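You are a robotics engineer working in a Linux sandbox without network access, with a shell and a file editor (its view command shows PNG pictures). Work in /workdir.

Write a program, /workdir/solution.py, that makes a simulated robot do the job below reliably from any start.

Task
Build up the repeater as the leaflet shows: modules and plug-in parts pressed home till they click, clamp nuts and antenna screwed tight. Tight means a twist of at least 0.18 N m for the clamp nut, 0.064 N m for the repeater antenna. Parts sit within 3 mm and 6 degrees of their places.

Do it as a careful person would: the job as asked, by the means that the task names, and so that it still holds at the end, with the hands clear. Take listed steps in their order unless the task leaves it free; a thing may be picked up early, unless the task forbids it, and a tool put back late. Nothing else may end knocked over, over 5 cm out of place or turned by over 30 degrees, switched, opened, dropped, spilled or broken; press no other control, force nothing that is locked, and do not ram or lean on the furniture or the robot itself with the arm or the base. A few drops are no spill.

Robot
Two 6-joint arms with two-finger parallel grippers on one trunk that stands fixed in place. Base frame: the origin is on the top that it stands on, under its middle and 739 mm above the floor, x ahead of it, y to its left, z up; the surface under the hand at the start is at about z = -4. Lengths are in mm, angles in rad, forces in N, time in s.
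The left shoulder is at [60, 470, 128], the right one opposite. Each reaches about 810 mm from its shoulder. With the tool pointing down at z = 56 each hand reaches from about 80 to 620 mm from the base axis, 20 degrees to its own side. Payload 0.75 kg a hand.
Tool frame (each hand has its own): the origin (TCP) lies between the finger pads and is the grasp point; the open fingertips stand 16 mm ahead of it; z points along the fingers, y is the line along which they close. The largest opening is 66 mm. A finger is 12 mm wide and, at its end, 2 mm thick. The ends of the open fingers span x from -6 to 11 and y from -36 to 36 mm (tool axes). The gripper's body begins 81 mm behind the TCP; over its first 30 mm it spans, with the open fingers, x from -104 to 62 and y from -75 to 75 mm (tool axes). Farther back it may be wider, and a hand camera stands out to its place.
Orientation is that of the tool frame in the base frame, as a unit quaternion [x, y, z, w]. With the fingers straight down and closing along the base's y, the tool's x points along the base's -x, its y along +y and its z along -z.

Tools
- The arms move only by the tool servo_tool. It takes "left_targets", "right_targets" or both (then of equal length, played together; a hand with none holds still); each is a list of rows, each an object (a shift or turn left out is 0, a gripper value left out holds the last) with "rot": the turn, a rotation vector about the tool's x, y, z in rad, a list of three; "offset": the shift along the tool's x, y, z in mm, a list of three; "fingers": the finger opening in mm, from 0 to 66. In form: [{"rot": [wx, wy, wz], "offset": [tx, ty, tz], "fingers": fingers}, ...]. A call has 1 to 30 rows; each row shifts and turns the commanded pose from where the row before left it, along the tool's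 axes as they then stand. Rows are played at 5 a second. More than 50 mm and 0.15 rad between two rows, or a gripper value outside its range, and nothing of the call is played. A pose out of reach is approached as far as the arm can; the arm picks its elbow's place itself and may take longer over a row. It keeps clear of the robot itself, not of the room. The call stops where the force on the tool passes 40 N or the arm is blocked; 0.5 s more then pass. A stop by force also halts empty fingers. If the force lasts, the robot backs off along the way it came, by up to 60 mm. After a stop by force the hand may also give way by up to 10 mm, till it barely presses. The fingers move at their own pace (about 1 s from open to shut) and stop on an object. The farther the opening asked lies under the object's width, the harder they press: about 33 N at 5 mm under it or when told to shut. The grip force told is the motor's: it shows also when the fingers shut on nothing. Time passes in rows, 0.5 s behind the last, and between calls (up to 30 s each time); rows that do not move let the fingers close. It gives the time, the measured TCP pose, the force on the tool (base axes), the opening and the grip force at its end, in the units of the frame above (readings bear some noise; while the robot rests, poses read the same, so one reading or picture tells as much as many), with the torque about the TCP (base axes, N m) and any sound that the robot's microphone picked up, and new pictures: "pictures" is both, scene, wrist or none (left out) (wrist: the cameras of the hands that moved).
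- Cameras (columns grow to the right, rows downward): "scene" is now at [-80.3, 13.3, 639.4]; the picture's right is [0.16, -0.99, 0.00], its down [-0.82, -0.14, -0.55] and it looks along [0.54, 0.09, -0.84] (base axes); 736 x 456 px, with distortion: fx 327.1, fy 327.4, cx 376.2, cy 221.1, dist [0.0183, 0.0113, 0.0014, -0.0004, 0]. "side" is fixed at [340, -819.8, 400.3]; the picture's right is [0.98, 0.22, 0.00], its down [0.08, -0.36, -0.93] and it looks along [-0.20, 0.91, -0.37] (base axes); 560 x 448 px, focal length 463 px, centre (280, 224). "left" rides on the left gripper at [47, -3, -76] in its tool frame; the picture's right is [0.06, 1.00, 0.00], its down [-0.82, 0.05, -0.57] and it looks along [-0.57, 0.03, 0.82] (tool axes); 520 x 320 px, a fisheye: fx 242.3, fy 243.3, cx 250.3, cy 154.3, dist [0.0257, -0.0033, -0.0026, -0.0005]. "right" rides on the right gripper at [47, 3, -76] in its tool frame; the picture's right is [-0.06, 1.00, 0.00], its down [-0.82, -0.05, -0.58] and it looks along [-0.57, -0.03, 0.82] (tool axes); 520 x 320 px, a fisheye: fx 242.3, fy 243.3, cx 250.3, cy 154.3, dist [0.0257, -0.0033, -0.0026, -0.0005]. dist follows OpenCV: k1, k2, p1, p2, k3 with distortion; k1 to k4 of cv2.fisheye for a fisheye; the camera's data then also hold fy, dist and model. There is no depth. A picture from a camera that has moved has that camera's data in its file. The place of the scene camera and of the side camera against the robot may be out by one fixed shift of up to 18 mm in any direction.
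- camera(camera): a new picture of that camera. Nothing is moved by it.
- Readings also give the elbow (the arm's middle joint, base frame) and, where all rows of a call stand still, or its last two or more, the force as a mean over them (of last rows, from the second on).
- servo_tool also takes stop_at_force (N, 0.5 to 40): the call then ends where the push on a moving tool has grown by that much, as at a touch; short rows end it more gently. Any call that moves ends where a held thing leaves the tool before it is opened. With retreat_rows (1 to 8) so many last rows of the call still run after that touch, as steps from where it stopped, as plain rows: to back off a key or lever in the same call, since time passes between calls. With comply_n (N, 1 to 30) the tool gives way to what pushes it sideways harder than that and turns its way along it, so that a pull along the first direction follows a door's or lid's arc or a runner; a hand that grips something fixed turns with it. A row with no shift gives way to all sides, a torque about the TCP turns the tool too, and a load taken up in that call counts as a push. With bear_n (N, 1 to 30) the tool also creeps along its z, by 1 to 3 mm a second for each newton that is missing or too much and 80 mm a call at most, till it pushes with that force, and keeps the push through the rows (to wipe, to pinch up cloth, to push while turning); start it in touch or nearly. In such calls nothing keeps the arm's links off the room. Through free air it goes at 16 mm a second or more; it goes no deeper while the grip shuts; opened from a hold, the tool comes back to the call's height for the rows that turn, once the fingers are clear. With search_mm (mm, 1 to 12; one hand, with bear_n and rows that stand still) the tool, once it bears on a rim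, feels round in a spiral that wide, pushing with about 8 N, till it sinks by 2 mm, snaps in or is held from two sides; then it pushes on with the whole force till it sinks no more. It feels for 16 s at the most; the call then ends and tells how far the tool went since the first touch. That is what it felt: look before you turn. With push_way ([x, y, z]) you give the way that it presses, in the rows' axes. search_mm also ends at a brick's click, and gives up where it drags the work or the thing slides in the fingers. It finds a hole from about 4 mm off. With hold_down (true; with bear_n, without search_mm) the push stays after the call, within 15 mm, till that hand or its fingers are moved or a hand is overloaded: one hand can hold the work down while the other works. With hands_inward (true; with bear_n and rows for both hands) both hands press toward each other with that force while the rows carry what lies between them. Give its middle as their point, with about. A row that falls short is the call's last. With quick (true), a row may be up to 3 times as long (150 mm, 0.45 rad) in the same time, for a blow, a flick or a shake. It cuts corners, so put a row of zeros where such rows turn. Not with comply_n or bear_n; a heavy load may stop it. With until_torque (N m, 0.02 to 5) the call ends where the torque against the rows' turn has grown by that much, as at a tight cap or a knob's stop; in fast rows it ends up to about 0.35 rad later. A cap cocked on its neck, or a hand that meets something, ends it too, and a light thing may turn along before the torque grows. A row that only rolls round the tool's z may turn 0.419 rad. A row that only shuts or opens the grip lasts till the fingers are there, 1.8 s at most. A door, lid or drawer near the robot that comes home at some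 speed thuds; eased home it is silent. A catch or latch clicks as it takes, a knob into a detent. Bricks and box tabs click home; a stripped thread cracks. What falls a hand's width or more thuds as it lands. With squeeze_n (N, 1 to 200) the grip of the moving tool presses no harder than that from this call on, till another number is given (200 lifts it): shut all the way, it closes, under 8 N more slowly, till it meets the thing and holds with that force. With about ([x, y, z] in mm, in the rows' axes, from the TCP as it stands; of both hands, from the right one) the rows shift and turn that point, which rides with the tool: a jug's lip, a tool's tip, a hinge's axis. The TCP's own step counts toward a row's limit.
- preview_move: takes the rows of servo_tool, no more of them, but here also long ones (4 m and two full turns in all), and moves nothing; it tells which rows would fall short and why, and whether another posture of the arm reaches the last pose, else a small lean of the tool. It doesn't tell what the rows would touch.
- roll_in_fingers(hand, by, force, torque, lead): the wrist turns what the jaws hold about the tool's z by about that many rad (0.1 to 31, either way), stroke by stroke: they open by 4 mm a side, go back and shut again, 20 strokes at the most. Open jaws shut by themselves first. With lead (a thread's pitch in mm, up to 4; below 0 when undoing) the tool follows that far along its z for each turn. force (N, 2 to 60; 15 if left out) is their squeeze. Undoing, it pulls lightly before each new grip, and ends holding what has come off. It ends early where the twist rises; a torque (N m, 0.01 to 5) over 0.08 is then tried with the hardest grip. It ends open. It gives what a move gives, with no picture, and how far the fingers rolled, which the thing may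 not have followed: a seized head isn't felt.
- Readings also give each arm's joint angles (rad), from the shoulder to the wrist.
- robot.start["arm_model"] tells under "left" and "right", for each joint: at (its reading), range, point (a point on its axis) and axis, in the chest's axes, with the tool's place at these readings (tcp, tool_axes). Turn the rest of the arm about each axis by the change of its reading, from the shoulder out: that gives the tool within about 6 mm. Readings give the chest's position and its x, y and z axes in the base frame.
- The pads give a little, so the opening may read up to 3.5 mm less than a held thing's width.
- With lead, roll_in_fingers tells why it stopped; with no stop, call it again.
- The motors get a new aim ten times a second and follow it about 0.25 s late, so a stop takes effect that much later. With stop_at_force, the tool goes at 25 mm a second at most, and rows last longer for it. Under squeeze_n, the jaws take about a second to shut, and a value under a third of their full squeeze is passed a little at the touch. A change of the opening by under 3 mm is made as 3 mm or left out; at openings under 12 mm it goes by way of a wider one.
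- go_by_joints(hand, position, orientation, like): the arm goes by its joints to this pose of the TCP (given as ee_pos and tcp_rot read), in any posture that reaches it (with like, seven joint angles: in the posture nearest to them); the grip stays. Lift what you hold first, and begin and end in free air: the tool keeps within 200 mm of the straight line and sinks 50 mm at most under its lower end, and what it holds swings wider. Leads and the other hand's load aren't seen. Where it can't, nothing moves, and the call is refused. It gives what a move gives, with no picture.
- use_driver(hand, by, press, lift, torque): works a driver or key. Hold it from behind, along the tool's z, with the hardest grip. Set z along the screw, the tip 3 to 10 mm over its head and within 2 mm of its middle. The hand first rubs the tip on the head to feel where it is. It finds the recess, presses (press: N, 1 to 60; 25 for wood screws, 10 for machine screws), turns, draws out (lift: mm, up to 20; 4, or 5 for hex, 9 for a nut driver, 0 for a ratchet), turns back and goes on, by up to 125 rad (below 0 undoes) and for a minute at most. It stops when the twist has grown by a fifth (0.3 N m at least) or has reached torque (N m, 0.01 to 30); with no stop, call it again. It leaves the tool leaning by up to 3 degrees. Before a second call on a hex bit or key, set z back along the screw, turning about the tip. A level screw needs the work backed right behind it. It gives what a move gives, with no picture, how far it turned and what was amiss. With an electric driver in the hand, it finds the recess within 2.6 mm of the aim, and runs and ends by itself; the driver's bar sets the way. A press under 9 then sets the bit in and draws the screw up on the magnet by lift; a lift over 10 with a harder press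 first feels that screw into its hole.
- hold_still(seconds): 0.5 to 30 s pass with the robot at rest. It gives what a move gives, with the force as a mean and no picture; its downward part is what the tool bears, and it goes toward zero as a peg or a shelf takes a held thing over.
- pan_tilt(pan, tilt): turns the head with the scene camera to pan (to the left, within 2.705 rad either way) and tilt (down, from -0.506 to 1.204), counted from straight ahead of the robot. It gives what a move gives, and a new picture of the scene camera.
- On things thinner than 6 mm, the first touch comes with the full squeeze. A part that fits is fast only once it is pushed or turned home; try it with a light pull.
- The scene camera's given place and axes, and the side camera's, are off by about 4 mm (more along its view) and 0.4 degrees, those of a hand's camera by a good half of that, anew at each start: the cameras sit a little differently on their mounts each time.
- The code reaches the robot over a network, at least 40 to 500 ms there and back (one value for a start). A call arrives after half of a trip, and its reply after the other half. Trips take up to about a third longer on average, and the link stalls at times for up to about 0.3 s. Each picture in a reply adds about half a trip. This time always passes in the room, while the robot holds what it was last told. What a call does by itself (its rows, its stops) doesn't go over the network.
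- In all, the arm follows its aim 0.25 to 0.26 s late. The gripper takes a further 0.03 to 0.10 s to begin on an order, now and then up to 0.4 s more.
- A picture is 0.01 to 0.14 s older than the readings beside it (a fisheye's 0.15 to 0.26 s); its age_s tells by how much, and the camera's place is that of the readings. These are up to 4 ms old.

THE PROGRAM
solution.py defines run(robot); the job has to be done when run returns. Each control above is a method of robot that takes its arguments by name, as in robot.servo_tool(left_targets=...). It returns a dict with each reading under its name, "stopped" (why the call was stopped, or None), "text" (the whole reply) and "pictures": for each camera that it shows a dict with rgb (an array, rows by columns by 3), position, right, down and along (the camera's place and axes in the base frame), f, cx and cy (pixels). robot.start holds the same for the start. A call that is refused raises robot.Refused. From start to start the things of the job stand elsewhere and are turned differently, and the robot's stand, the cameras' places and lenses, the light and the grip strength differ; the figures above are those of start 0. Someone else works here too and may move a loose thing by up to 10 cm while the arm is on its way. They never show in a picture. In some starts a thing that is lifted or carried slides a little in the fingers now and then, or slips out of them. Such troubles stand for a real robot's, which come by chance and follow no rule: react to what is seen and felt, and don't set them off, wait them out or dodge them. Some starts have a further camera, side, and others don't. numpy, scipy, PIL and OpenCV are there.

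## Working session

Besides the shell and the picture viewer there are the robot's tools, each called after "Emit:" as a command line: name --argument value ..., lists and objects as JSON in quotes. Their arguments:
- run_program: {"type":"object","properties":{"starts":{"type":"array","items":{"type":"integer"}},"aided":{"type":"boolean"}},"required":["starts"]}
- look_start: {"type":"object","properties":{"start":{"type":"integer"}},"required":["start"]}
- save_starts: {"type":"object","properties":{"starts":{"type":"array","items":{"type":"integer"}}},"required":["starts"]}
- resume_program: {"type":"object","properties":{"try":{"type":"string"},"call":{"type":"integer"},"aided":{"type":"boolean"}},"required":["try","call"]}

Start 0 reads:
time_s: 0.0
left_ee_pos: [407.1, 299.4, 219.8]
left_tcp_rot: [0.002, 1.0, 0.003, -0.006]
left_contact_force: [0.8, -0.4, 0.7]
left_wrist_torque: [0.03, -0.02, 0.01]
left_grip_width: 66.0
left_grasp_force: 0.1
left_joint angles: [0.457, 0.101, 0.0, 1.473, 0.0, 1.583, 0.454]
left_elbow: [140.0, 430.8, 421.1]
right_ee_pos: [349.5, -50.6, 217.4]
right_tcp_rot: [-0.002, 1.0, -0.008, -0.006]
right_contact_force: [-0.7, -0.3, 0.4]
right_wrist_torque: [-0.03, -0.04, 0.03]
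right_grip_width: 66.0
right_grasp_force: 0.0
right_joint angles: [0.967, 0.63, 0.0, 0.665, 0.002, 1.866, 0.963]
right_elbow: [187.9, -285.1, 335.9]
chest position: [0.1, -0.1, 128.0]
chest axes: [[1.0, 0.0, 0.0], [0.0, 1.0, 0.0], [0.0, 0.0, 1.0]]
head pan, tilt: [0.166, 0.99]
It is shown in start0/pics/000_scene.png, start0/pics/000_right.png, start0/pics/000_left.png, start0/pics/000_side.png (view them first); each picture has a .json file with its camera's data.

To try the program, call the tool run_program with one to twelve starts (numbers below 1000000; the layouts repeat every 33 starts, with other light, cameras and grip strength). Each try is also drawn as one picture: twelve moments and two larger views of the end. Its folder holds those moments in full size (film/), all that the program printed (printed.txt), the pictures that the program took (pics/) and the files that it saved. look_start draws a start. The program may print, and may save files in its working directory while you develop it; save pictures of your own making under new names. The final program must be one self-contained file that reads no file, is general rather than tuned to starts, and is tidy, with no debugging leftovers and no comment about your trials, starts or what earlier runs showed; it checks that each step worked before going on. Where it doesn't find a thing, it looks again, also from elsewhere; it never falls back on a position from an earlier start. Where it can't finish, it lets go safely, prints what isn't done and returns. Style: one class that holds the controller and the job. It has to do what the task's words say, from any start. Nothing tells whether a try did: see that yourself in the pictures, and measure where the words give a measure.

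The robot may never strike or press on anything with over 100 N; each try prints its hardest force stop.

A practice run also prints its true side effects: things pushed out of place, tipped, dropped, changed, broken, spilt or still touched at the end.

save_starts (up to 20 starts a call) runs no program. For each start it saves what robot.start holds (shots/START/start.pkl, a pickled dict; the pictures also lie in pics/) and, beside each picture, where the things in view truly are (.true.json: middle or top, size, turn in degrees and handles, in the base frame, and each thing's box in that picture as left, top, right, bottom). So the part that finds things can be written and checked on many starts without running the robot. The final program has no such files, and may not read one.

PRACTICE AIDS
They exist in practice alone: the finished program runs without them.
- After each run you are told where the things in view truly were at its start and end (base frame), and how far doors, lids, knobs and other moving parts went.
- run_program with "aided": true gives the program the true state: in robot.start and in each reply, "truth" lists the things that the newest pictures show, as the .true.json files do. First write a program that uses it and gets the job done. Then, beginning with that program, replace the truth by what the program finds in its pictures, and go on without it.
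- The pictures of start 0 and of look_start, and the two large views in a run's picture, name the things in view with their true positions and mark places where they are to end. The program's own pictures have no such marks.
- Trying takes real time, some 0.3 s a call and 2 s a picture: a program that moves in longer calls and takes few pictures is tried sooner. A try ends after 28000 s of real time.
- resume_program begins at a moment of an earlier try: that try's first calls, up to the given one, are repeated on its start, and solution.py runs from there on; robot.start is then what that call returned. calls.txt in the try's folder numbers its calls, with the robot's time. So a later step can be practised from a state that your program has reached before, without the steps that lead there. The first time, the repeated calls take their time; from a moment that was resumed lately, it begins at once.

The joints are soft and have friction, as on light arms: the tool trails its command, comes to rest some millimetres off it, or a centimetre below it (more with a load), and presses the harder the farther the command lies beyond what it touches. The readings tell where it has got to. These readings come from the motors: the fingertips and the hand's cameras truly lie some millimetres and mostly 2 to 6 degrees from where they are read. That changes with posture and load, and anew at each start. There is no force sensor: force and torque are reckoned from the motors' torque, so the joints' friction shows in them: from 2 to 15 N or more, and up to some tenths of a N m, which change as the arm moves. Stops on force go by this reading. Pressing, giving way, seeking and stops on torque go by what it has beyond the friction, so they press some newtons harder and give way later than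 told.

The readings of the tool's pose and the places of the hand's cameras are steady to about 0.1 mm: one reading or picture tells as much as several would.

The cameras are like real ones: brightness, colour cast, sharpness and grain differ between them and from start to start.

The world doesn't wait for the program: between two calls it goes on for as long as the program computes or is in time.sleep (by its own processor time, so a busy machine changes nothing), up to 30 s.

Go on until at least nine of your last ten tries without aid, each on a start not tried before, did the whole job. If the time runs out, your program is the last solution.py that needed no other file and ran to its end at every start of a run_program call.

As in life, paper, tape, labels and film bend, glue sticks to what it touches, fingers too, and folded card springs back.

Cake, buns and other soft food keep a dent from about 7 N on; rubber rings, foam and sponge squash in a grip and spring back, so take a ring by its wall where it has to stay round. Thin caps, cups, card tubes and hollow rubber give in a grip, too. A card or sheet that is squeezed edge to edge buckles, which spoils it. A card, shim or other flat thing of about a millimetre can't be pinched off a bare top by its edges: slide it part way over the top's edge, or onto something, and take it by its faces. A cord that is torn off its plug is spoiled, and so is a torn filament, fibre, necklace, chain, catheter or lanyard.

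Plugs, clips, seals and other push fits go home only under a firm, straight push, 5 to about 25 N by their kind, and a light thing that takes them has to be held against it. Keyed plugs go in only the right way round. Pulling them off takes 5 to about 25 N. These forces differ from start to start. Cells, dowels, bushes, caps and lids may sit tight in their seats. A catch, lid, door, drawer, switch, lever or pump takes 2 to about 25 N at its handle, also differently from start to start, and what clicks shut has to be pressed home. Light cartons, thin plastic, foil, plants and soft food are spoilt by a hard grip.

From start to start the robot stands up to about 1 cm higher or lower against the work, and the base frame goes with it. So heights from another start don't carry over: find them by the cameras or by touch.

```bash
cd /workdir && ls -laR . | head -50 && cat start0/pics/*.json; nproc; free -g; python3 --version
```

```text
.:
total 16
drwxr-xr-x  4 agent agent 4096 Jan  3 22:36 .
drwxr-xr-x 22 root  root  4096 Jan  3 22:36 ..
drwxr-xr-x  2 agent agent 4096 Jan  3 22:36 pics
drwxr-xr-x  3 agent agent 4096 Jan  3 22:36 start0

./pics:
total 8
drwxr-xr-x 2 agent agent 4096 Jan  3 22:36 .
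drwxr-xr-x 4 agent agent 4096 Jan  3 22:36 ..

./start0:
total 12
drwxr-xr-x 3 agent agent 4096 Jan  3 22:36 .
drwxr-xr-x 4 agent agent 4096 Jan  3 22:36 ..
drwxr-xr-x 2 agent agent 4096 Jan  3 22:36 pics

./start0/pics:
total 1336
drwxr-xr-x 2 agent agent   4096 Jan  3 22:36 .
drwxr-xr-x 3 agent agent   4096 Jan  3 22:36 ..
-rw-r--r-- 1 agent agent    273 Jan  1  1970 000_left.json
-rw-r--r-- 1 agent agent 263690 Jan  1  1970 000_left.png
-rw-r--r-- 1 agent agent    274 Jan  1  1970 000_right.json
-rw-r--r-- 1 agent agent 239964 Jan  1  1970 000_right.png
-rw-r--r-- 1 agent agent    272 Jan  1  1970 000_scene.json
-rw-r--r-- 1 agent agent 450767 Jan  1  1970 000_scene.png
-rw-r--r-- 1 agent agent    194 Jan  1  1970 000_side.json
-rw-r--r-- 1 agent agent 377939 Jan  1  1970 000_side.png
{"position": [360.0, 296.9, 296.5], "right": [-0.0568, 0.9984, 0.0096], "down": [0.8245, 0.0415, 0.5642], "along": [0.5629, 0.0399, -0.8256], "f": 242.3, "cx": 250.3, "cy": 154.3, "fy": 243.3, "dist": [0.0257, -0.0033, -0.0026, -0.0005], "model": "fisheye", "age_s": 0.204}{"position": [303.1, -46.4, 293.9], "right": [0.0568, 0.9983, -0.0138], "down": [0.824, -0.0392, 0.5652], "along": [0.5638, -0.0435, -0.8248], "f": 242.3, "cx": 250.3, "cy": 154.3, "fy": 243.3, "dist": [0.0257, -0.0033, -0.0026, -0.0005], "model": "fisheye", "age_s": 0.216}{"position": [-80.3, 13.3, 639.4], "right": [0.1649, -0.9863, 0.0], "down": [-0.8246, -0.1379, -0.5486], "along": [0.5411, 0.0905, -0.8361], "f": 327.1, "cx": 376.2, "cy": 221.1, "fy": 327.4, "dist": [0.0183, 0.0113, 0.0014, -0.0004, 0], "model": "radial", "age_s": 0.034}{"position": [340.0, -819.8, 400.3], "right": [0.9763, 0.2162, 0.0], "down": [0.0807, -0.3644, -0.9277], "along": [-0.2006, 0.9058, -0.3732], "f": 463.0, "cx": 280.0, "cy": 224.0, "age_s":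 0.11}2
               total        used        free      shared  buff/cache   available
Mem:               3           0           3           0           0           3
Swap:              0           0           0
Python 3.13.15
```

View /workdir/start0/pics/000_scene.png

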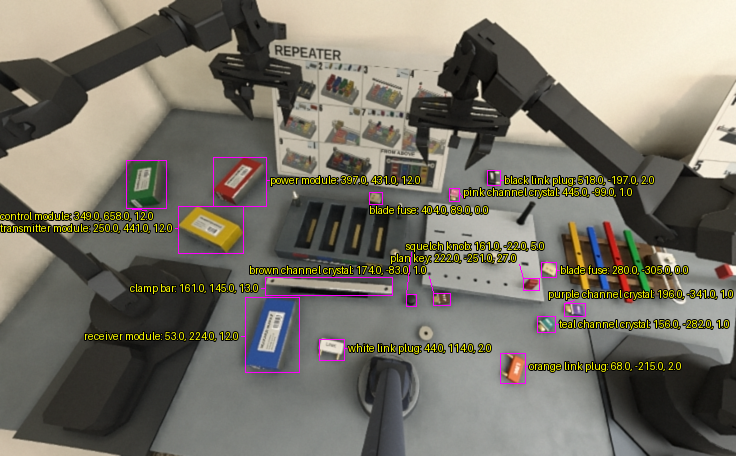

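View /workdir/start0/pics/000_right.png

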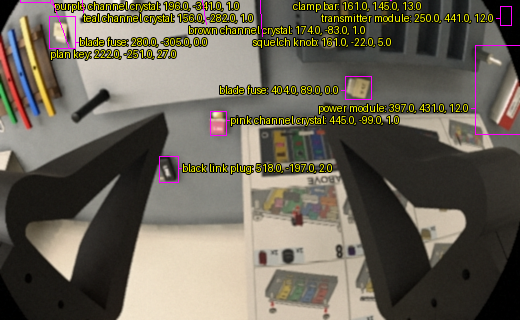

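View /workdir/start0/pics/000_left.png

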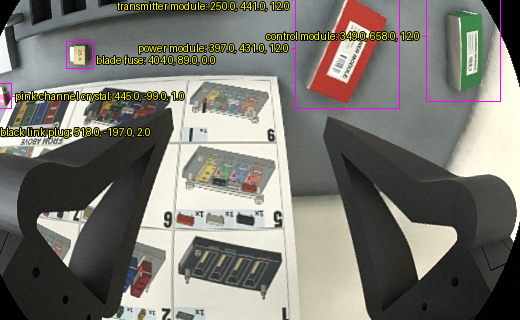

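View /workdir/start0/pics/000_side.png

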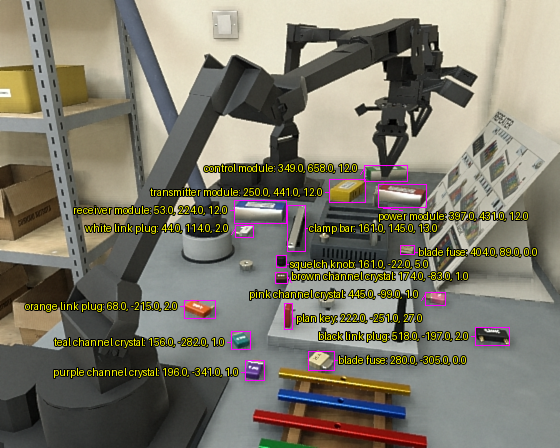

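Emit:
save_starts --starts '[0,1,2,3,4,5,6,7,8,9,10,11,12,13,14,15,16,17,18,19]'

```text
shots/0: start.pkl, pics/000_scene.true.json, pics/000_right.true.json, pics/000_left.true.json, pics/000_side.true.json
shots/1: start.pkl, pics/000_scene.true.json, pics/000_right.true.json, pics/000_left.true.json, pics/000_side.true.json
shots/2: start.pkl, pics/000_scene.true.json, pics/000_right.true.json, pics/000_left.true.json, pics/000_side.true.json
shots/3: start.pkl, pics/000_scene.true.json, pics/000_right.true.json, pics/000_left.true.json, pics/000_side.true.json
shots/4: start.pkl, pics/000_scene.true.json, pics/000_right.true.json, pics/000_left.true.json, pics/000_side.true.json
shots/5: start.pkl, pics/000_scene.true.json, pics/000_right.true.json, pics/000_left.true.json, pics/000_side.true.json
shots/6: start.pkl, pics/000_scene.true.json, pics/000_right.true.json, pics/000_left.true.json, pics/000_side.true.json
shots/7: start.pkl, pics/000_scene.true.json, pics/000_right.true.json, pics/000_left.true.json, pics/000_side.true.json
shots/8: start.pkl, pics/000_scene.true.json, pics/000_right.true.json, pics/000_left.true.json, pics/000_side.true.json
shots/9: start.pkl, pics/000_scene.true.json, pics/000_right.true.json, pics/000_left.true.json, pics/000_side.true.json
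shots/10: start.pkl, pics/000_scene.true.json, pics/000_right.true.json, pics/000_left.true.json, pics/000_side.true.json
shots/11: start.pkl, pics/000_scene.true.json, pics/000_right.true.json, pics/000_left.true.json, pics/000_side.true.json
shots/12: start.pkl, pics/000_scene.true.json, pics/000_right.true.json, pics/000_left.true.json, pics/000_side.true.json
shots/13: start.pkl, pics/000_scene.true.json, pics/000_right.true.json, pics/000_left.true.json, pics/000_side.true.json
shots/14: start.pkl, pics/000_scene.true.json, pics/000_right.true.json, pics/000_left.true.json, pics/000_side.true.json
shots/15: start.pkl, pics/000_scene.true.json, pics/000_right.true.json, pics/000_left.true.json, pics/000_side.true.json
shots/16: start.pkl, pics/000_scene.true.json, pics/000_right.true.json, pics/000_left.true.json, pics/000_side.true.json
shots/17: start.pkl, pics/000_scene.true.json, pics/000_right.true.json, pics/000_left.true.json, pics/000_side.true.json
shots/18: start.pkl, pics/000_scene.true.json, pics/000_right.true.json, pics/000_left.true.json, pics/000_side.true.json
shots/19: start.pkl, pics/000_scene.true.json, pics/000_right.true.json, pics/000_left.true.json, pics/000_side.true.json
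```

Emit:
save_starts --starts '[20,21,22,23,24,25,26,27,28,29,30,31,32,33,34,35,36,37,38,39]'

```text
shots/20: start.pkl, pics/000_scene.true.json, pics/000_right.true.json, pics/000_left.true.json, pics/000_side.true.json
shots/21: start.pkl, pics/000_scene.true.json, pics/000_right.true.json, pics/000_left.true.json, pics/000_side.true.json
shots/22: start.pkl, pics/000_scene.true.json, pics/000_right.true.json, pics/000_left.true.json, pics/000_side.true.json
shots/23: start.pkl, pics/000_scene.true.json, pics/000_right.true.json, pics/000_left.true.json, pics/000_side.true.json
shots/24: start.pkl, pics/000_scene.true.json, pics/000_right.true.json, pics/000_left.true.json, pics/000_side.true.json
shots/25: start.pkl, pics/000_scene.true.json, pics/000_right.true.json, pics/000_left.true.json, pics/000_side.true.json
shots/26: start.pkl, pics/000_scene.true.json, pics/000_right.true.json, pics/000_left.true.json, pics/000_side.true.json
shots/27: start.pkl, pics/000_scene.true.json, pics/000_right.true.json, pics/000_left.true.json, pics/000_side.true.json
shots/28: start.pkl, pics/000_scene.true.json, pics/000_right.true.json, pics/000_left.true.json, pics/000_side.true.json
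shots/29: start.pkl, pics/000_scene.true.json, pics/000_right.true.json, pics/000_left.true.json, pics/000_side.true.json
shots/30: start.pkl, pics/000_scene.true.json, pics/000_right.true.json, pics/000_left.true.json, pics/000_side.true.json
shots/31: start.pkl, pics/000_scene.true.json, pics/000_right.true.json, pics/000_left.true.json, pics/000_side.true.json
shots/32: start.pkl, pics/000_scene.true.json, pics/000_right.true.json, pics/000_left.true.json, pics/000_side.true.json
shots/33: start.pkl, pics/000_scene.true.json, pics/000_right.true.json, pics/000_left.true.json, pics/000_side.true.json
shots/34: start.pkl, pics/000_scene.true.json, pics/000_right.true.json, pics/000_left.true.json, pics/000_side.true.json
shots/35: start.pkl, pics/000_scene.true.json, pics/000_right.true.json, pics/000_left.true.json, pics/000_side.true.json
shots/36: start.pkl, pics/000_scene.true.json, pics/000_right.true.json, pics/000_left.true.json, pics/000_side.true.json
shots/37: start.pkl, pics/000_scene.true.json, pics/000_right.true.json, pics/000_left.true.json, pics/000_side.true.json
shots/38: start.pkl, pics/000_scene.true.json, pics/000_right.true.json, pics/000_left.true.json, pics/000_side.true.json
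shots/39: start.pkl, pics/000_scene.true.json, pics/000_right.true.json, pics/000_left.true.json, pics/000_side.true.json
```

```bash
cd /workdir && ls -la shots/0 shots/0/pics && cat shots/0/pics/000_scene.true.json; python3 -c "
import pickle
d=pickle.load(open('shots/0/start.pkl','rb'))
for k,v in d.items():
    if k=='pictures':
        for c,p in v.items(): print(c,{kk:(vv.shape if kk=='rgb' else vv) for kk,vv in p.items()})
    else: print(k,':',v)
"; pip list 2>/dev/null; which gcc g++ cc clang
```

```text
shots/0:
total 2712
drwxr-xr-x  3 agent agent    4096 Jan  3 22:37 .
drwxr-xr-x 42 agent agent    4096 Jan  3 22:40 ..
drwxr-xr-x  2 agent agent    4096 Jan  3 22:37 pics
-rw-r--r--  1 agent agent 2763345 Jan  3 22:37 start.pkl

shots/0/pics:
total 1316
drwxr-xr-x 2 agent agent   4096 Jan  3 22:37 .
drwxr-xr-x 3 agent agent   4096 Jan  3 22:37 ..
-rw-r--r-- 1 agent agent    273 Jan  1  1970 000_left.json
-rw-r--r-- 1 agent agent 263216 Jan  1  1970 000_left.png
-rw-r--r-- 1 agent agent   2455 Jan  1  1970 000_left.true.json
-rw-r--r-- 1 agent agent    274 Jan  1  1970 000_right.json
-rw-r--r-- 1 agent agent 227049 Jan  1  1970 000_right.png
-rw-r--r-- 1 agent agent   2621 Jan  1  1970 000_right.true.json
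-rw-r--r-- 1 agent agent    272 Jan  1  1970 000_scene.json
-rw-r--r-- 1 agent agent 440435 Jan  1  1970 000_scene.png
-rw-r--r-- 1 agent agent   2753 Jan  1  1970 000_scene.true.json
-rw-r--r-- 1 agent agent    194 Jan  1  1970 000_side.json
-rw-r--r-- 1 agent agent 367104 Jan  1  1970 000_side.png
-rw-r--r-- 1 agent agent   2753 Jan  1  1970 000_side.true.json
{"time_s": 0.0, "things": [{"name": "clamp bar", "centre": [161.0, 145.0, 13.0], "size": [256.0, 16.0, 10.0], "yaw": -85.0, "tilt": 0, "foot_top_z": [8.0, 18.0], "box": [265, 277, 392, 295]}, {"name": "power module", "centre": [397.0, 431.0, 12.0], "size": [32.0, 120.0, 60.0], "yaw": -105.0, "tilt": 90, "foot_top_z": [-4.0, 28.0], "box": [213, 157, 266, 206]}, {"name": "receiver module", "centre": [53.0, 224.0, 12.0], "size": [32.0, 120.0, 60.0], "yaw": -87.0, "tilt": 90, "foot_top_z": [-4.0, 28.0], "box": [245, 297, 299, 372]}, {"name": "control module", "centre": [349.0, 658.0, 12.0], "size": [32.0, 120.0, 70.0], "yaw": -66.0, "tilt": 90, "foot_top_z": [-4.0, 28.0], "box": [126, 160, 166, 208]}, {"name": "transmitter module", "centre": [250.0, 441.0, 12.0], "size": [32.0, 120.0, 60.0], "yaw": 163.0, "tilt": 90, "foot_top_z": [-4.0, 28.0], "box": [178, 206, 243, 253]}, {"name": "orange link plug", "centre": [68.0, -215.0, 2.0], "size": [44.0, 12.0, 30.0], "yaw": -21.0, "tilt": 90, "foot_top_z": [-4.0, 8.0], "box": [500, 353, 525, 383]}, {"name": "white link plug", "centre": [44.0, 114.0, 2.0], "size": [44.0, 12.0, 30.0], "yaw": 87.0, "tilt": 90, "foot_top_z": [-4.0, 8.0], "box": [319, 339, 344, 360]}, {"name": "black link plug", "centre": [518.0, -197.0, 2.0], "size": [44.0, 12.0, 30.0], "yaw": -178.0, "tilt": 90, "foot_top_z": [-4.0, 8.0], "box": [487, 170, 500, 185]}, {"name": "purple channel crystal", "centre":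 [196.0, -341.0, 1.0], "size": [20.0, 11.0, 32.0], "yaw": 0.0, "tilt": 90, "foot_top_z": [-4.0, 7.0], "box": [564, 303, 585, 316]}, {"name": "teal channel crystal", "centre": [156.0, -282.0, 1.0], "size": [20.0, 11.0, 32.0], "yaw": 41.0, "tilt": 90, "foot_top_z": [-4.0, 7.0], "box": [537, 316, 555, 332]}, {"name": "pink channel crystal", "centre": [445.0, -99.0, 1.0], "size": [20.0, 11.0, 32.0], "yaw": 82.0, "tilt": 90, "foot_top_z": [-4.0, 7.0], "box": [449, 188, 459, 201]}, {"name": "brown channel crystal", "centre": [174.0, -83.0, 1.0], "size": [20.0, 11.0, 32.0], "yaw": 15.0, "tilt": 90, "foot_top_z": [-4.0, 7.0], "box": [433, 293, 450, 305]}, {"name": "blade fuse", "centre": [404.0, 89.0, 0.0], "size": [26.0, 9.0, 28.0], "yaw": 170.0, "tilt": 90, "foot_top_z": [-4.0, 5.0], "box": [369, 192, 382, 204]}, {"name": "blade fuse", "centre": [280.0, -305.0, 0.0], "size": [26.0, 9.0, 28.0], "yaw": -114.0, "tilt": 90, "foot_top_z": [-4.0, 5.0], "box": [541, 262, 556, 277]}, {"name": "plan key", "centre": [222.0, -251.0, 27.0], "size": [18.0, 9.0, 42.0], "yaw": -89.0, "tilt": 0, "foot_top_z": [6.0, 48.0], "box": [523, 278, 539, 290]}, {"name": "squelch knob", "centre": [161.0, -22.0, 5.0], "size": [20.0, 20.0, 18.0], "yaw": -41.0, "tilt": 0, "foot_top_z": [-4.0, 14.0], "box": [406, 294, 416, 306]}]}stopped : None
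text : time_s: 0.0
left_ee_pos: [407.1, 299.4, 219.8]
left_tcp_rot: [0.002, 1.0, 0.003, -0.006]
left_contact_force: [0.8, -0.4, 0.7]
left_wrist_torque: [0.03, -0.02, 0.01]
left_grip_width: 66.0
left_grasp_force: 0.1
left_joint angles: [0.457, 0.101, 0.0, 1.473, 0.0, 1.583, 0.454]
left_elbow: [140.0, 430.8, 421.1]
right_ee_pos: [349.5, -50.6, 217.4]
right_tcp_rot: [-0.002, 1.0, -0.008, -0.006]
right_contact_force: [-0.7, -0.3, 0.4]
right_wrist_torque: [-0.03, -0.04, 0.03]
right_grip_width: 66.0
right_grasp_force: 0.0
right_joint angles: [0.967, 0.63, 0.0, 0.665, 0.002, 1.866, 0.963]
right_elbow: [187.9, -285.1, 335.9]
chest position: [0.1, -0.1, 128.0]
chest axes: [[1.0, 0.0, 0.0], [0.0, 1.0, 0.0], [0.0, 0.0, 1.0]]
head pan, tilt: [0.166, 0.99]
time_s : 0.0
left_ee_pos : [407.1, 299.4, 219.8]
left_tcp_rot : [0.002, 1.0, 0.003, -0.006]
left_contact_force : [0.8, -0.4, 0.7]
left_wrist_torque : [0.03, -0.02, 0.01]
left_grip_width : 66.0
left_grasp_force : 0.1
left_joint angles : [0.457, 0.101, 0.0, 1.473, 0.0, 1.583, 0.454]
left_elbow : [140.0, 430.8, 421.1]
right_ee_pos : [349.5, -50.6, 217.4]
right_tcp_rot : [-0.002, 1.0, -0.008, -0.006]
right_contact_force : [-0.7, -0.3, 0.4]
right_wrist_torque : [-0.03, -0.04, 0.03]
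right_grip_width : 66.0
right_grasp_force : 0.0
right_joint angles : [0.967, 0.63, 0.0, 0.665, 0.002, 1.866, 0.963]
right_elbow : [187.9, -285.1, 335.9]
chest position : [0.1, -0.1, 128.0]
chest axes : [[1.0, 0.0, 0.0], [0.0, 1.0, 0.0], [0.0, 0.0, 1.0]]
head pan, tilt : [0.166, 0.99]
scene {'position': array([-80.3,  13.3, 639.4]), 'right': array([ 0.1649, -0.9863,  0.    ]), 'down': array([-0.8246, -0.1379, -0.5486]), 'along': array([ 0.5411,  0.0905, -0.8361]), 'f': 327.1, 'cx': 376.2, 'cy': 221.1, 'fy': 327.4, 'dist': array([ 0.0183,  0.0113,  0.0014, -0.0004,  0.    ]), 'model': 'radial', 'age_s': 0.034, 'rgb': (456, 736, 3)}
right {'position': array([303.1, -46.4, 293.9]), 'right': array([ 0.0568,  0.9983, -0.0138]), 'down': array([ 0.824 , -0.0392,  0.5652]), 'along': array([ 0.5638, -0.0435, -0.8248]), 'f': 242.3, 'cx': 250.3, 'cy': 154.3, 'fy': 243.3, 'dist': array([ 0.0257, -0.0033, -0.0026, -0.0005]), 'model': 'fisheye', 'age_s': 0.216, 'rgb': (320, 520, 3)}
left {'position': array([360. , 296.9, 296.5]), 'right': array([-0.0568,  0.9984,  0.0096]), 'down': array([0.8245, 0.0415, 0.5642]), 'along': array([ 0.5629,  0.0399, -0.8256]), 'f': 242.3, 'cx': 250.3, 'cy': 154.3, 'fy': 243.3, 'dist': array([ 0.0257, -0.0033, -0.0026, -0.0005]), 'model': 'fisheye', 'age_s': 0.204, 'rgb': (320, 520, 3)}
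side {'position': array([ 340. , -819.8,  400.3]), 'right': array([0.9763, 0.2162, 0.    ]), 'down': array([ 0.0807, -0.3644, -0.9277]), 'along': array([-0.2006,  0.9058, -0.3732]), 'f': 463.0, 'cx': 280.0, 'cy': 224.0, 'age_s': 0.11, 'rgb': (448, 560, 3)}
arm_model : {'left': {'at': [0.45693, 0.10088, 0.0, 1.47323, -0.00017, 1.58249, 0.45326], 'range': [[-3.05433, 3.05433], [-1.81514, 1.22173], [0.0, 0.0], [0.03491, 3.10669], [-3.05433, 3.05433], [-1.8326, 2.19911], [-3.05433, 3.05433]], 'point': [[60.0, 470.0, -48.0], [60.0, 470.0, 0.0], [60.0, 470.0, 0.0], [140.3, 430.5, 292.5], [319.8, 342.3, 291.9], [409.5, 298.2, 291.6], [408.1, 298.9, 186.8]], 'axis': [[0.0, 0.0, -1.0], [0.4411, 0.8974, 0.0], [0.0, 0.0, 0.0], [0.4411, 0.8974, 0.0], [-0.8974, 0.4411, 0.0032], [0.4411, 0.8974, 0.0002], [0.0133, -0.0068, 0.9999]], 'slides': [False, False, False, False, False, False, False], 'tcp': [406.9, 299.6, 91.8], 'tool_axes': [[-0.9999, 0.0028, 0.0125], [0.0029, 1.0, 0.0067], [-0.0125, 0.0068, -0.9999]]}, 'right': {'at': [0.96621, 0.62937, 0.0, 0.66549, 0.0014, 1.86628, 0.9629], 'range': [[-3.05433, 3.05433], [-1.81514, 1.22173], [0.0, 0.0], [0.03491, 3.10669], [-3.05433, 3.05433], [-1.8326, 2.19911], [-3.05433, 3.05433]], 'point': [[60.0, -470.0, -48.0], [60.0, -470.0, 0.0], [60.0, -470.0, 0.0], [187.7, -285.1, 207.5], [297.1, -126.8, 262.0], [351.8, -47.6, 289.3], [350.5, -49.2, 184.5]], 'axis': [[0.0, 0.0, 1.0], [-0.8228, 0.5684, 0.0], [0.0, 0.0, 0.0], [-0.8228, 0.5684, 0.0], [0.5469, 0.7916, 0.2725], [-0.823, 0.5681, 0.0014], [-0.0122, -0.0153, -0.9998]], 'slides': [False, False, False, False, False, False, False], 'tcp': [349.4, -50.7, 89.5], 'tool_axes': [[-0.9999, -0.0029, 0.0115], [-0.0031, 0.9999, -0.0152], [-0.0114, -0.0153, -0.9998]]}}which: no gcc in (/usr/local/sbin:/usr/local/bin:/usr/sbin:/usr/bin:/sbin:/bin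)
which: no g++ in (/usr/local/sbin:/usr/local/bin:/usr/sbin:/usr/bin:/sbin:/bin)
which: no cc in (/usr/local/sbin:/usr/local/bin:/usr/sbin:/usr/bin:/sbin:/bin)
which: no clang in (/usr/local/sbin:/usr/local/bin:/usr/sbin:/usr/bin:/sbin:/bin)
```

View /workdir/v/m0.png

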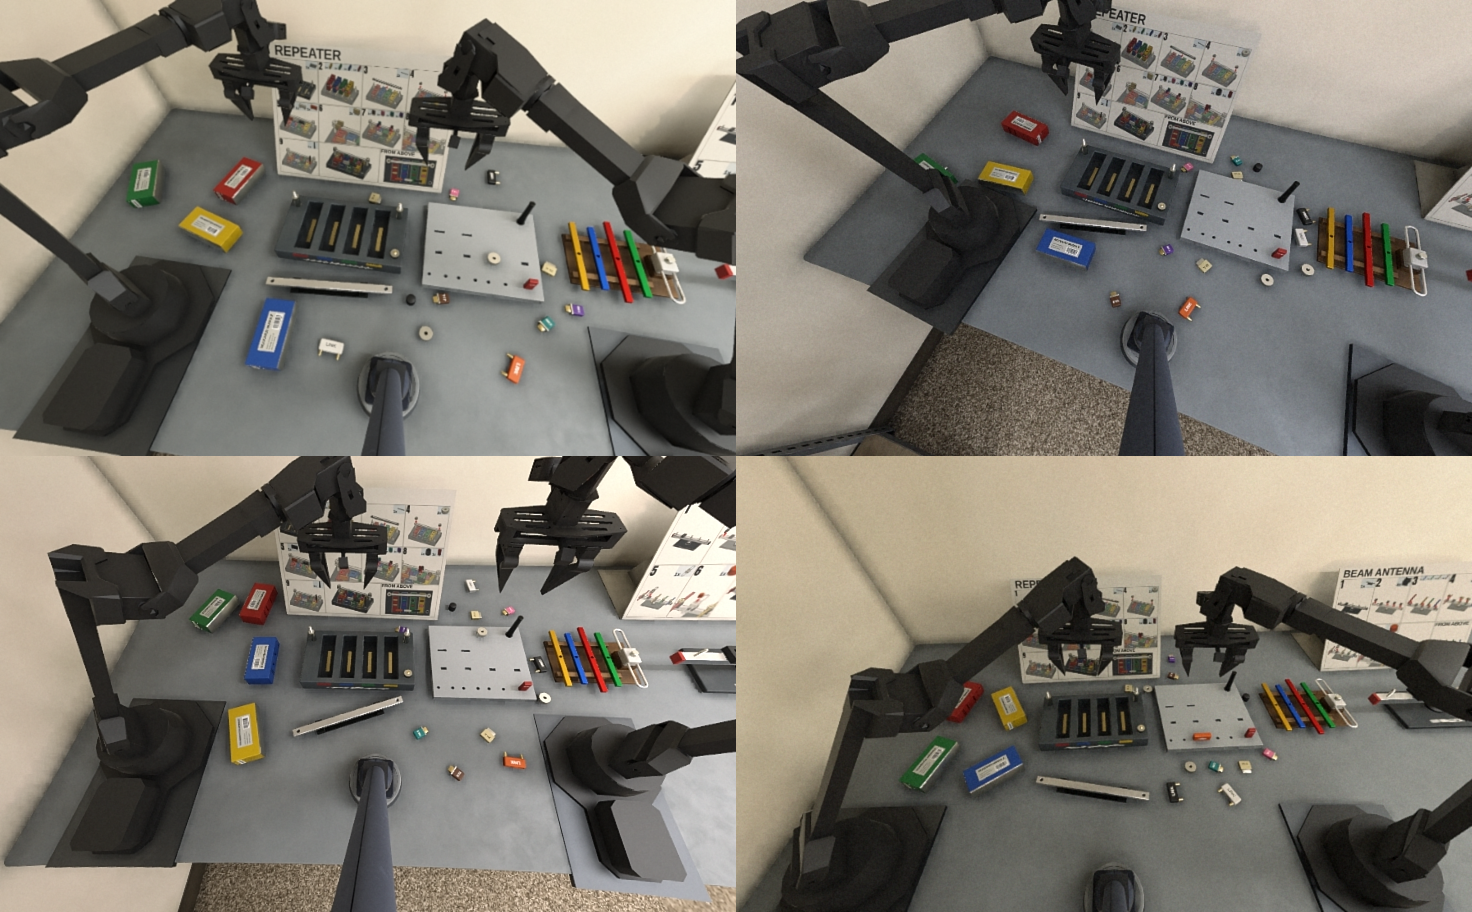

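View /workdir/v/m4.png

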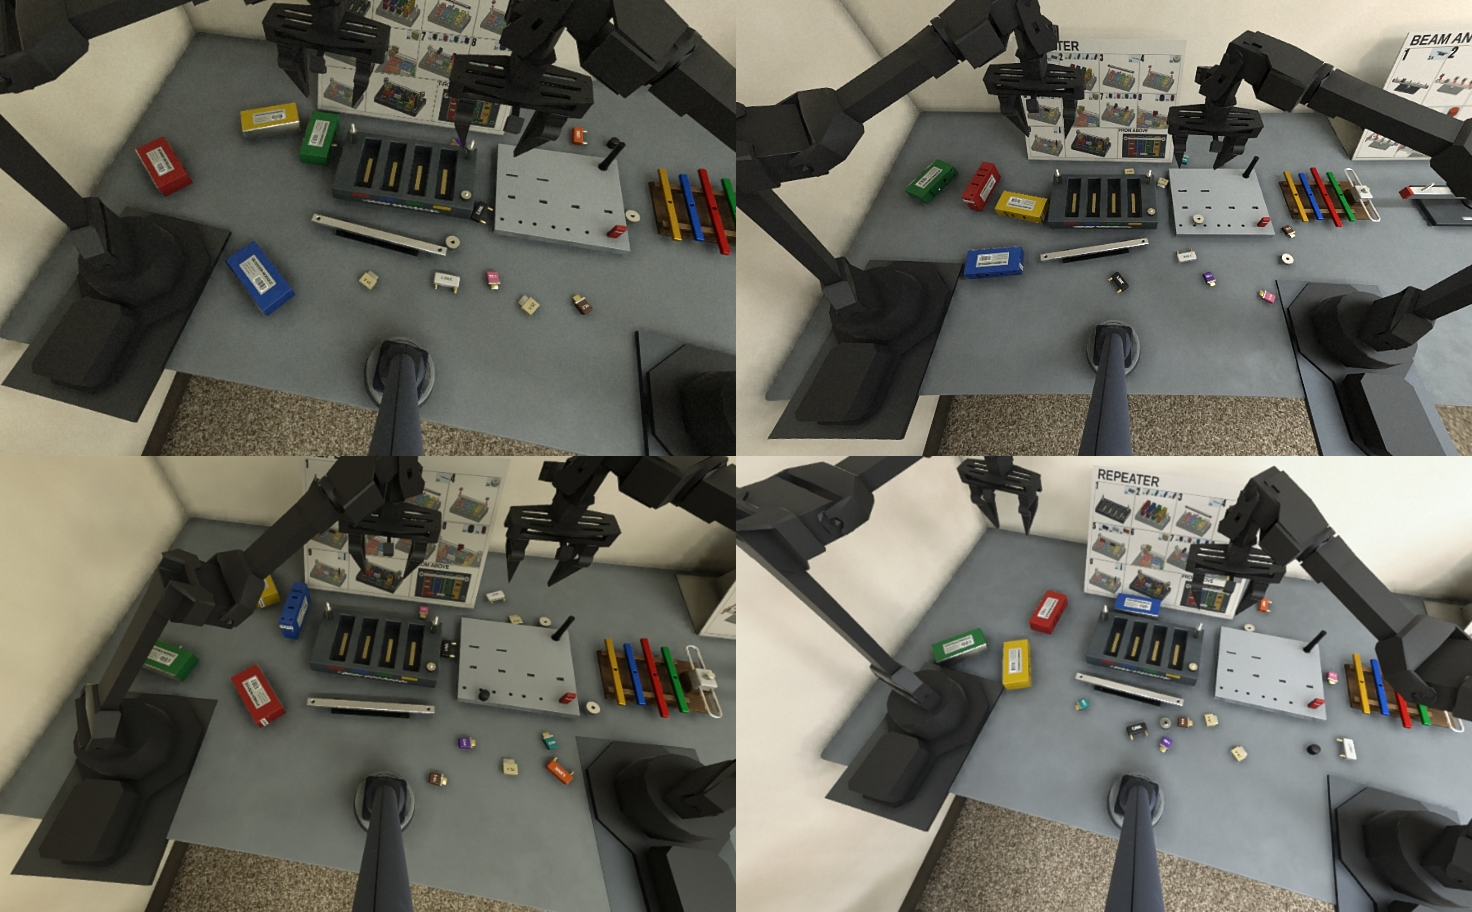

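```bash
cd /workdir && mkdir -p dev && cat > dev/geo.py <<'EOF'
import numpy as np, cv2, json
from scipy.spatial.transform import Rotation as Rot
class Cam:
    def __init__(s,d):
        s.p=np.array(d['position'],float)
        R=np.stack([d['right'],d['down'],d['along']],1).astype(float)
        u,_,vt=np.linalg.svd(R); s.R=u@vt
        s.fx=d['f']; s.fy=d.get('fy',d['f']); s.cx=d['cx']; s.cy=d['cy']
        s.dist=np.array(d.get('dist',[0,0,0,0,0]),float); s.fish=d.get('model')=='fisheye'
        s.K=np.array([[s.fx,0,s.cx],[0,s.fy,s.cy],[0,0,1.]])
        s.rgb=d.get('rgb')
    def proj(s,P):
        P=np.asarray(P,float); q=(P-s.p)@s.R
        x,y,z=q[...,0],q[...,1],q[...,2]
        if s.fish:
            r=np.hypot(x,y)+1e-12; t=np.arctan2(r,z); k=s.dist; t2=t*t
            td=t*(1+t2*(k[0]+t2*(k[1]+t2*(k[2]+t2*k[3]))))
            a,b=x/r*td,y/r*td
        else:
            x,y=x/z,y/z; r2=x*x+y*y; k=s.dist
            g=1+r2*(k[0]+r2*(k[1]+r2*k[4]))
            a=x*g+2*k[2]*x*y+k[3]*(r2+2*x*x); b=y*g+k[2]*(r2+2*y*y)+2*k[3]*x*y
        return np.stack([a*s.fx+s.cx,b*s.fy+s.cy],-1)
    def ray(s,uv):
        uv=np.asarray(uv,float); sh=uv.shape[:-1]; pts=uv.reshape(-1,1,2)
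        n=(cv2.fisheye.undistortPoints(pts,s.K,s.dist) if s.fish else cv2.undistortPoints(pts,s.K,s.dist)).reshape(-1,2)
        d=np.c_[n,np.ones(len(n))]@s.R.T
        return (d/np.linalg.norm(d,axis=1,keepdims=True)).reshape(sh+(3,))
    def on_z(s,uv,z):
        d=s.ray(uv); return s.p+d*((z-s.p[2])/d[...,2:3])
def load(path):
    d=json.load(open(path.replace('.png','.json'))); d['rgb']=cv2.imread(path)[...,::-1].copy(); return Cam(d)
def tri(cams,uvs):
    A=np.zeros((3,3));b=np.zeros(3)
    for c,uv in zip(cams,uvs):
        d=c.ray(uv);M=np.eye(3)-np.outer(d,d);A+=M;b+=M@c.p
    return np.linalg.solve(A,b)
EOF
cd dev; python3 -c "
from geo import *
c=load('../shots/0/pics/000_scene.png'); s=load('../shots/0/pics/000_side.png')
print(c.on_z([[277,178],[441,192]],-4))
print(tri([c,s],[[271,41],[497,110]]))
print(c.on_z([[275,258],[400,271],[420,288],[543,301]],-4))
"; cd ..; python3 -c "
import cv2,numpy as np
for k in range(8,32,6):
    ims=[cv2.imread(f'shots/{i}/pics/000_scene.png') for i in range(k,k+6)]
    cv2.imwrite(f'v/m{k}.png',np.vstack([np.hstack(ims[:2]),np.hstack(ims[2:4]),np.hstack(ims[4:])]))
"
```

```text
[[424.75011973 356.1732171   -4.        ]
 [448.49783544 -62.3538071   -4.        ]]
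[597.19335344 360.86006522 247.88932382]
[[ 204.71195981  285.16325594   -4.        ]
 [ 218.8365745    11.74694441   -4.        ]
 [ 187.78436935  -33.88502455   -4.        ]
 [ 202.06903457 -280.49510238   -4.        ]]
```

View /workdir/v/m8.png

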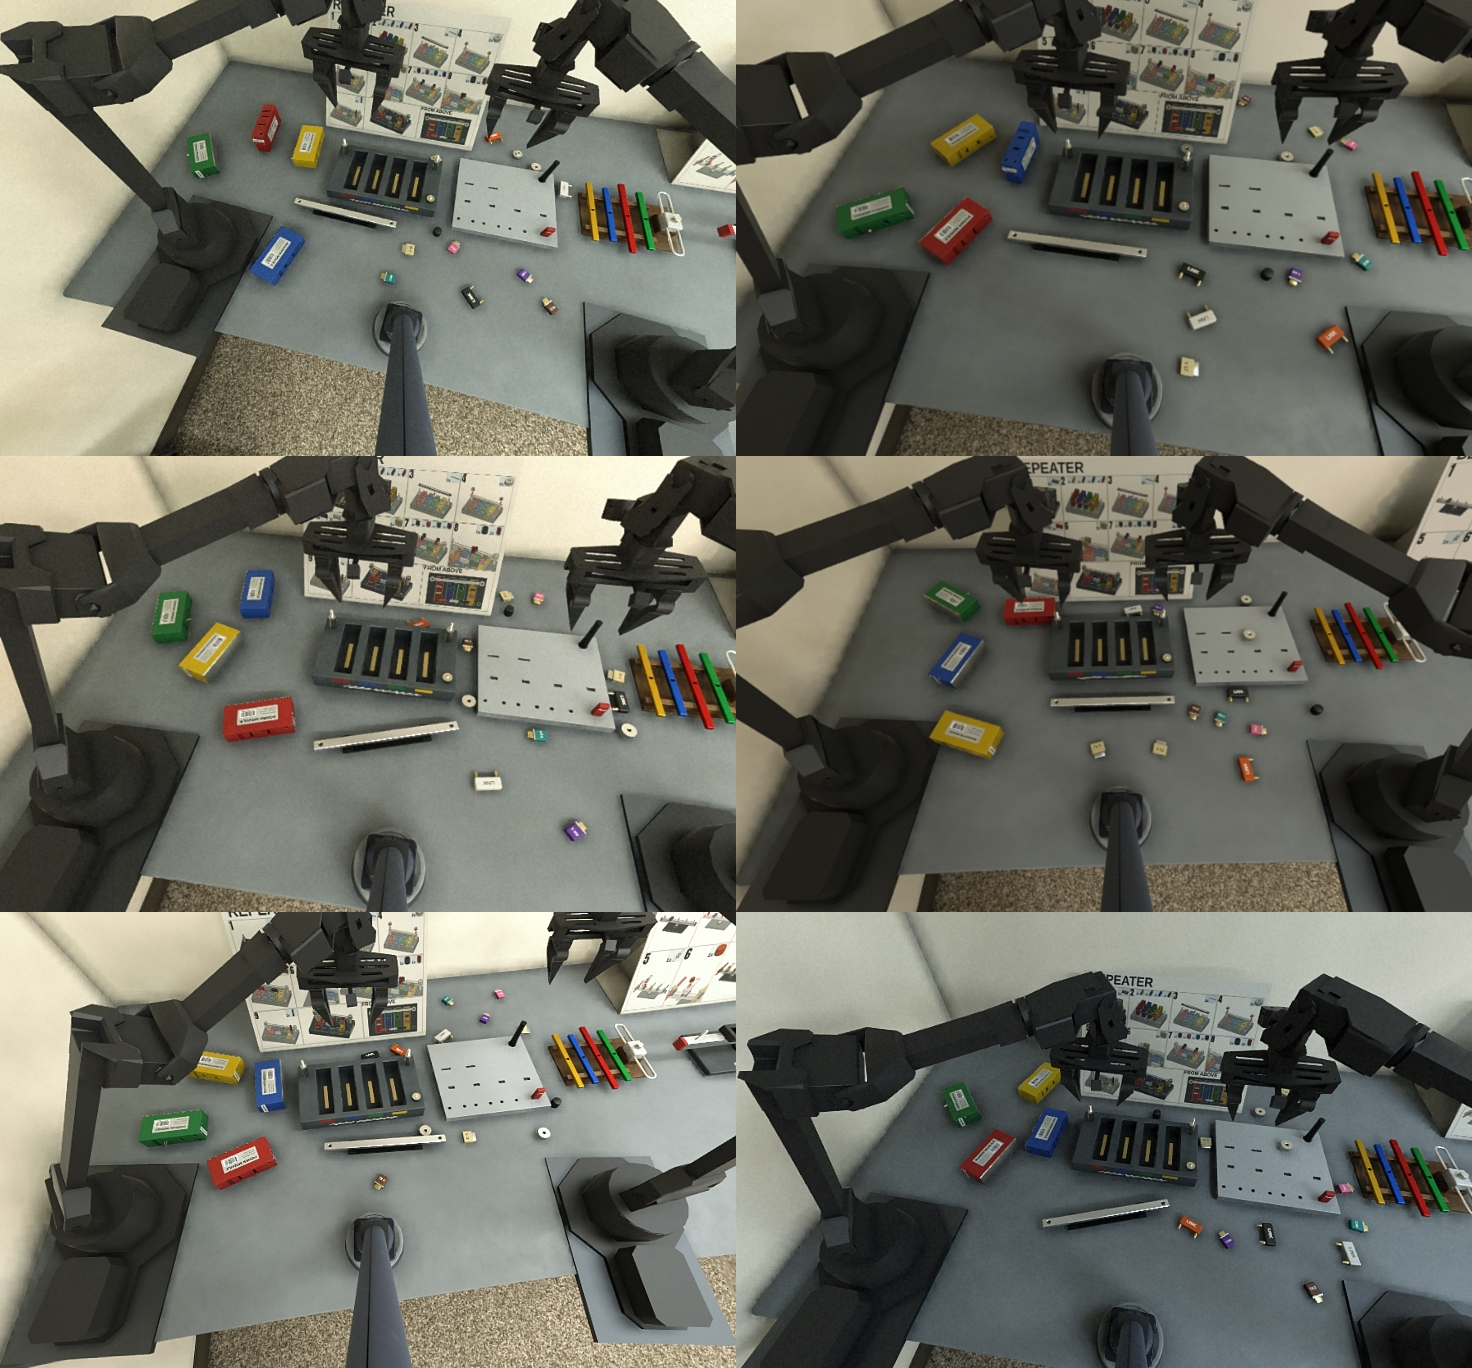

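```bash
cd /workdir && cat > solution.py <<'EOF'
import numpy as np, time
from scipy.spatial.transform import Rotation as Rot
def frame(z,x):
    z=np.array(z,float);z/=np.linalg.norm(z);x=np.array(x,float);x-=z*(x@z);x/=np.linalg.norm(x)
    return np.stack([x,np.cross(z,x),z],1)
def run(robot):
    print([a for a in dir(robot) if not a.startswith('_')])
    print(robot.start.get('truth'))
    def go(h,p,R):
        t=time.time()
        try:
            r=robot.go_by_joints(hand=h,position=list(map(float,p)),orientation=Rot.from_matrix(R).as_quat().tolist())
            print('GO',h,p,'\n',r['text'],time.time()-t)
        except robot.Refused as e: print('REFUSED',e)
    D=frame([0,0,-1],[-1,0,0])
    r=robot.servo_tool(left_targets=[{}]*2); print(r['text'], list(r))
    r=robot.servo_tool(right_targets=[{'offset':[0,-40,-10]}]*8); print(r['text'])
    r=robot.servo_tool(right_targets=[{}]*2); print(r['text'])
    r=robot.preview_move(right_targets=[{'offset':[0,-40,-10]}]*8); print(r['text'],list(r))
    F=frame([1,0.05,0],[0,0,1])
    go('left',[300,400,300],D)
    bl=np.array([425,356,-4.]);br=np.array([448,-62,-4.]);up=np.array([172,9,252.]);n=np.array([-.83,-.05,.56])
    for v in (0.8,0.5,0.22):
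        for u in (0.125,0.375,0.625,0.875):
            c=bl+u*(br-bl)+v*up
            cam=c+n*(125 if v>0.3 else 150)
            go('left',cam-F@np.array([47,-3,-76]),F)
            r=robot.camera(camera='left')
    print(r['text'], r.get('truth'))
EOF
```

```text
(no output)
```

Emit:
run_program --starts '[0]' --aided true

```text
start 0: the program ran to its end; ended at 36 s after 29 calls; force stops 2, the hardest at 67 N; side effects: rep chassis is still touched; picture: runs/003_start0/film.png
truly, at the start (base frame, mm): clamp bar middle [161.0, 145.0, 13.0], turned -85.0 degrees; power module middle [397.0, 431.0, 12.0], turned -105.0 degrees; receiver module middle [53.0, 224.0, 12.0], turned -87.0 degrees; control module middle [349.0, 658.0, 12.0], turned -66.0 degrees; transmitter module middle [250.0, 441.0, 12.0], turned 163.0 degrees; orange link plug middle [68.0, -215.0, 2.0], turned -21.0 degrees; white link plug middle [44.0, 114.0, 2.0], turned 87.0 degrees; black link plug middle [518.0, -197.0, 2.0], turned -178.0 degrees; purple channel crystal middle [196.0, -341.0, 1.0], turned 0.0 degrees; teal channel crystal middle [156.0, -282.0, 1.0], turned 41.0 degrees; pink channel crystal middle [445.0, -99.0, 1.0], turned 82.0 degrees; brown channel crystal middle [174.0, -83.0, 1.0], turned 15.0 degrees; blade fuse middle [404.0, 89.0, 0.0], turned 170.0 degrees; blade fuse middle [280.0, -305.0, 0.0], turned -114.0 degrees; plan key middle [222.0, -251.0, 27.0], turned -89.0 degrees; squelch knob middle [161.0, -22.0, 5.0], turned -41.0 degrees
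truly, at the end (base frame, mm): clamp bar middle [161.0, 145.0, 13.0], turned -85.0 degrees; power module middle [397.0, 431.0, 12.0], turned -105.0 degrees; receiver module middle [53.0, 224.0, 12.0], turned -87.0 degrees; control module middle [349.0, 658.0, 12.0], turned -66.0 degrees; transmitter module middle [250.0, 441.0, 12.0], turned 163.0 degrees; orange link plug middle [68.0, -215.0, 2.0], turned -21.0 degrees; white link plug middle [44.0, 114.0, 2.0], turned 87.0 degrees; black link plug middle [518.0, -197.0, 2.0], turned -178.0 degrees; purple channel crystal middle [196.0, -341.0, 1.0], turned 0.0 degrees; teal channel crystal middle [156.0, -282.0, 1.0], turned 41.0 degrees; pink channel crystal middle [445.0, -99.0, 1.0], turned 82.0 degrees; brown channel crystal middle [174.0, -83.0, 1.0], turned 15.0 degrees; blade fuse middle [409.0, 114.0, 0.0], turned 160.0 degrees; blade fuse middle [280.0, -305.0, 0.0], turned -114.0 degrees; plan key middle [222.0, -251.0, 27.0], turned -89.0 degrees; squelch knob middle [161.0, -22.0, 5.0], turned -41.0 degrees
n, tilt: [0.166, 0.99]
stops so far: 4, the hardest at 67 N
stopped (left hand): the force on the tool passed its limit at 40 N (the readings are from after the stop); the commanded pose is now the measured one 1.9833183288574219
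taken [{'name': 'clamp bar', 'centre': [161.0, 145.0, 13.0], 'size': [256.0, 16.0, 10.0], 'yaw': -85.0, 'tilt': 0, 'foot_top_z': [8.0, 18.0]}, {'name': 'power module', 'centre': [397.0, 431.0, 12.0], 'size': [32.0, 120.0, 60.0], 'yaw': -105.0, 'tilt': 90, 'foot_top_z': [-4.0, 28.0]}, {'name': 'receiver module', 'centre': [53.0, 224.0, 12.0], 'size': [32.0, 120.0, 60.0], 'yaw': -87.0, 'tilt': 90, 'foot_top_z': [-4.0, 28.0]}, {'name': 'control module', 'centre': [349.0, 658.0, 12.0], 'size': [32.0, 120.0, 70.0], 'yaw': -66.0, 'tilt': 90, 'foot_top_z': [-4.0, 28.0]}, {'name': 'transmitter module', 'centre': [250.0, 441.0, 12.0], 'size': [32.0, 120.0, 60.0], 'yaw': 163.0, 'tilt': 90, 'foot_top_z': [-4.0, 28.0]}, {'name': 'orange link plug', 'centre': [68.0, -215.0, 2.0], 'size': [44.0, 12.0, 30.0], 'yaw': -21.0, 'tilt': 90, 'foot_top_z': [-4.0, 8.0]}, {'name': 'white link plug', 'centre': [44.0, 114.0, 2.0], 'size': [44.0, 12.0, 30.0], 'yaw': 87.0, 'tilt': 90, 'foot_top_z': [-4.0, 8.0]}, {'name': 'black link plug', 'centre': [518.0, -197.0, 2.0], 'size': [44.0, 12.0, 30.0], 'yaw': -178.0, 'tilt': 90, 'foot_top_z': [-4.0, 8.0]}, {'name': 'purple channel crystal', 'centre': [196.0, -341.0, 1.0], 'size': [20.0, 11.0, 32.0], 'yaw': 0.0, 'tilt': 90, 'foot_top_z': [-4.0, 7.0]}, {'name': 'teal channel crystal', 'centre': [156.0, -282.0, 1.0], 'size': [20.0, 11.0, 32.0], 'yaw': 41.0, 'tilt': 90, 'foot_top_z': [-4.0, 7.0]}, {'name': 'pink channel crystal', 'centre': [445.0, -99.0, 1.0], 'size': [20.0, 11.0, 32.0], 'yaw': 82.0, 'tilt': 90, 'foot_top_z': [-4.0, 7.0]}, {'name': 'brown channel crystal', 'centre': [174.0, -83.0, 1.0], 'size': [20.0, 11.0, 32.0], 'yaw': 15.0, 'tilt': 90, 'foot_top_z': [-4.0, 7.0]}, {'name': 'blade fuse', 'centre': [409.0, 114.0, 0.0], 'size': [26.0, 9.0, 28.0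], 'yaw': 160.0, 'tilt': 90, 'foot_top_z': [-4.0, 5.0]}, {'name': 'blade fuse', 'centre': [280.0, -305.0, 0.0], 'size': [26.0, 9.0, 28.0], 'yaw': -114.0, 'tilt': 90, 'foot_top_z': [-4.0, 5.0]}, {'name': 'plan key', 'centre': [222.0, -251.0, 27.0], 'size': [18.0, 9.0, 42.0], 'yaw': -89.0, 'tilt': 0, 'foot_top_z': [6.0, 48.0]}, {'name': 'squelch knob', 'centre': [161.0, -22.0, 5.0], 'size': [20.0, 20.0, 18.0], 'yaw': -41.0, 'tilt': 0, 'foot_top_z': [-4.0, 14.0]}]
```

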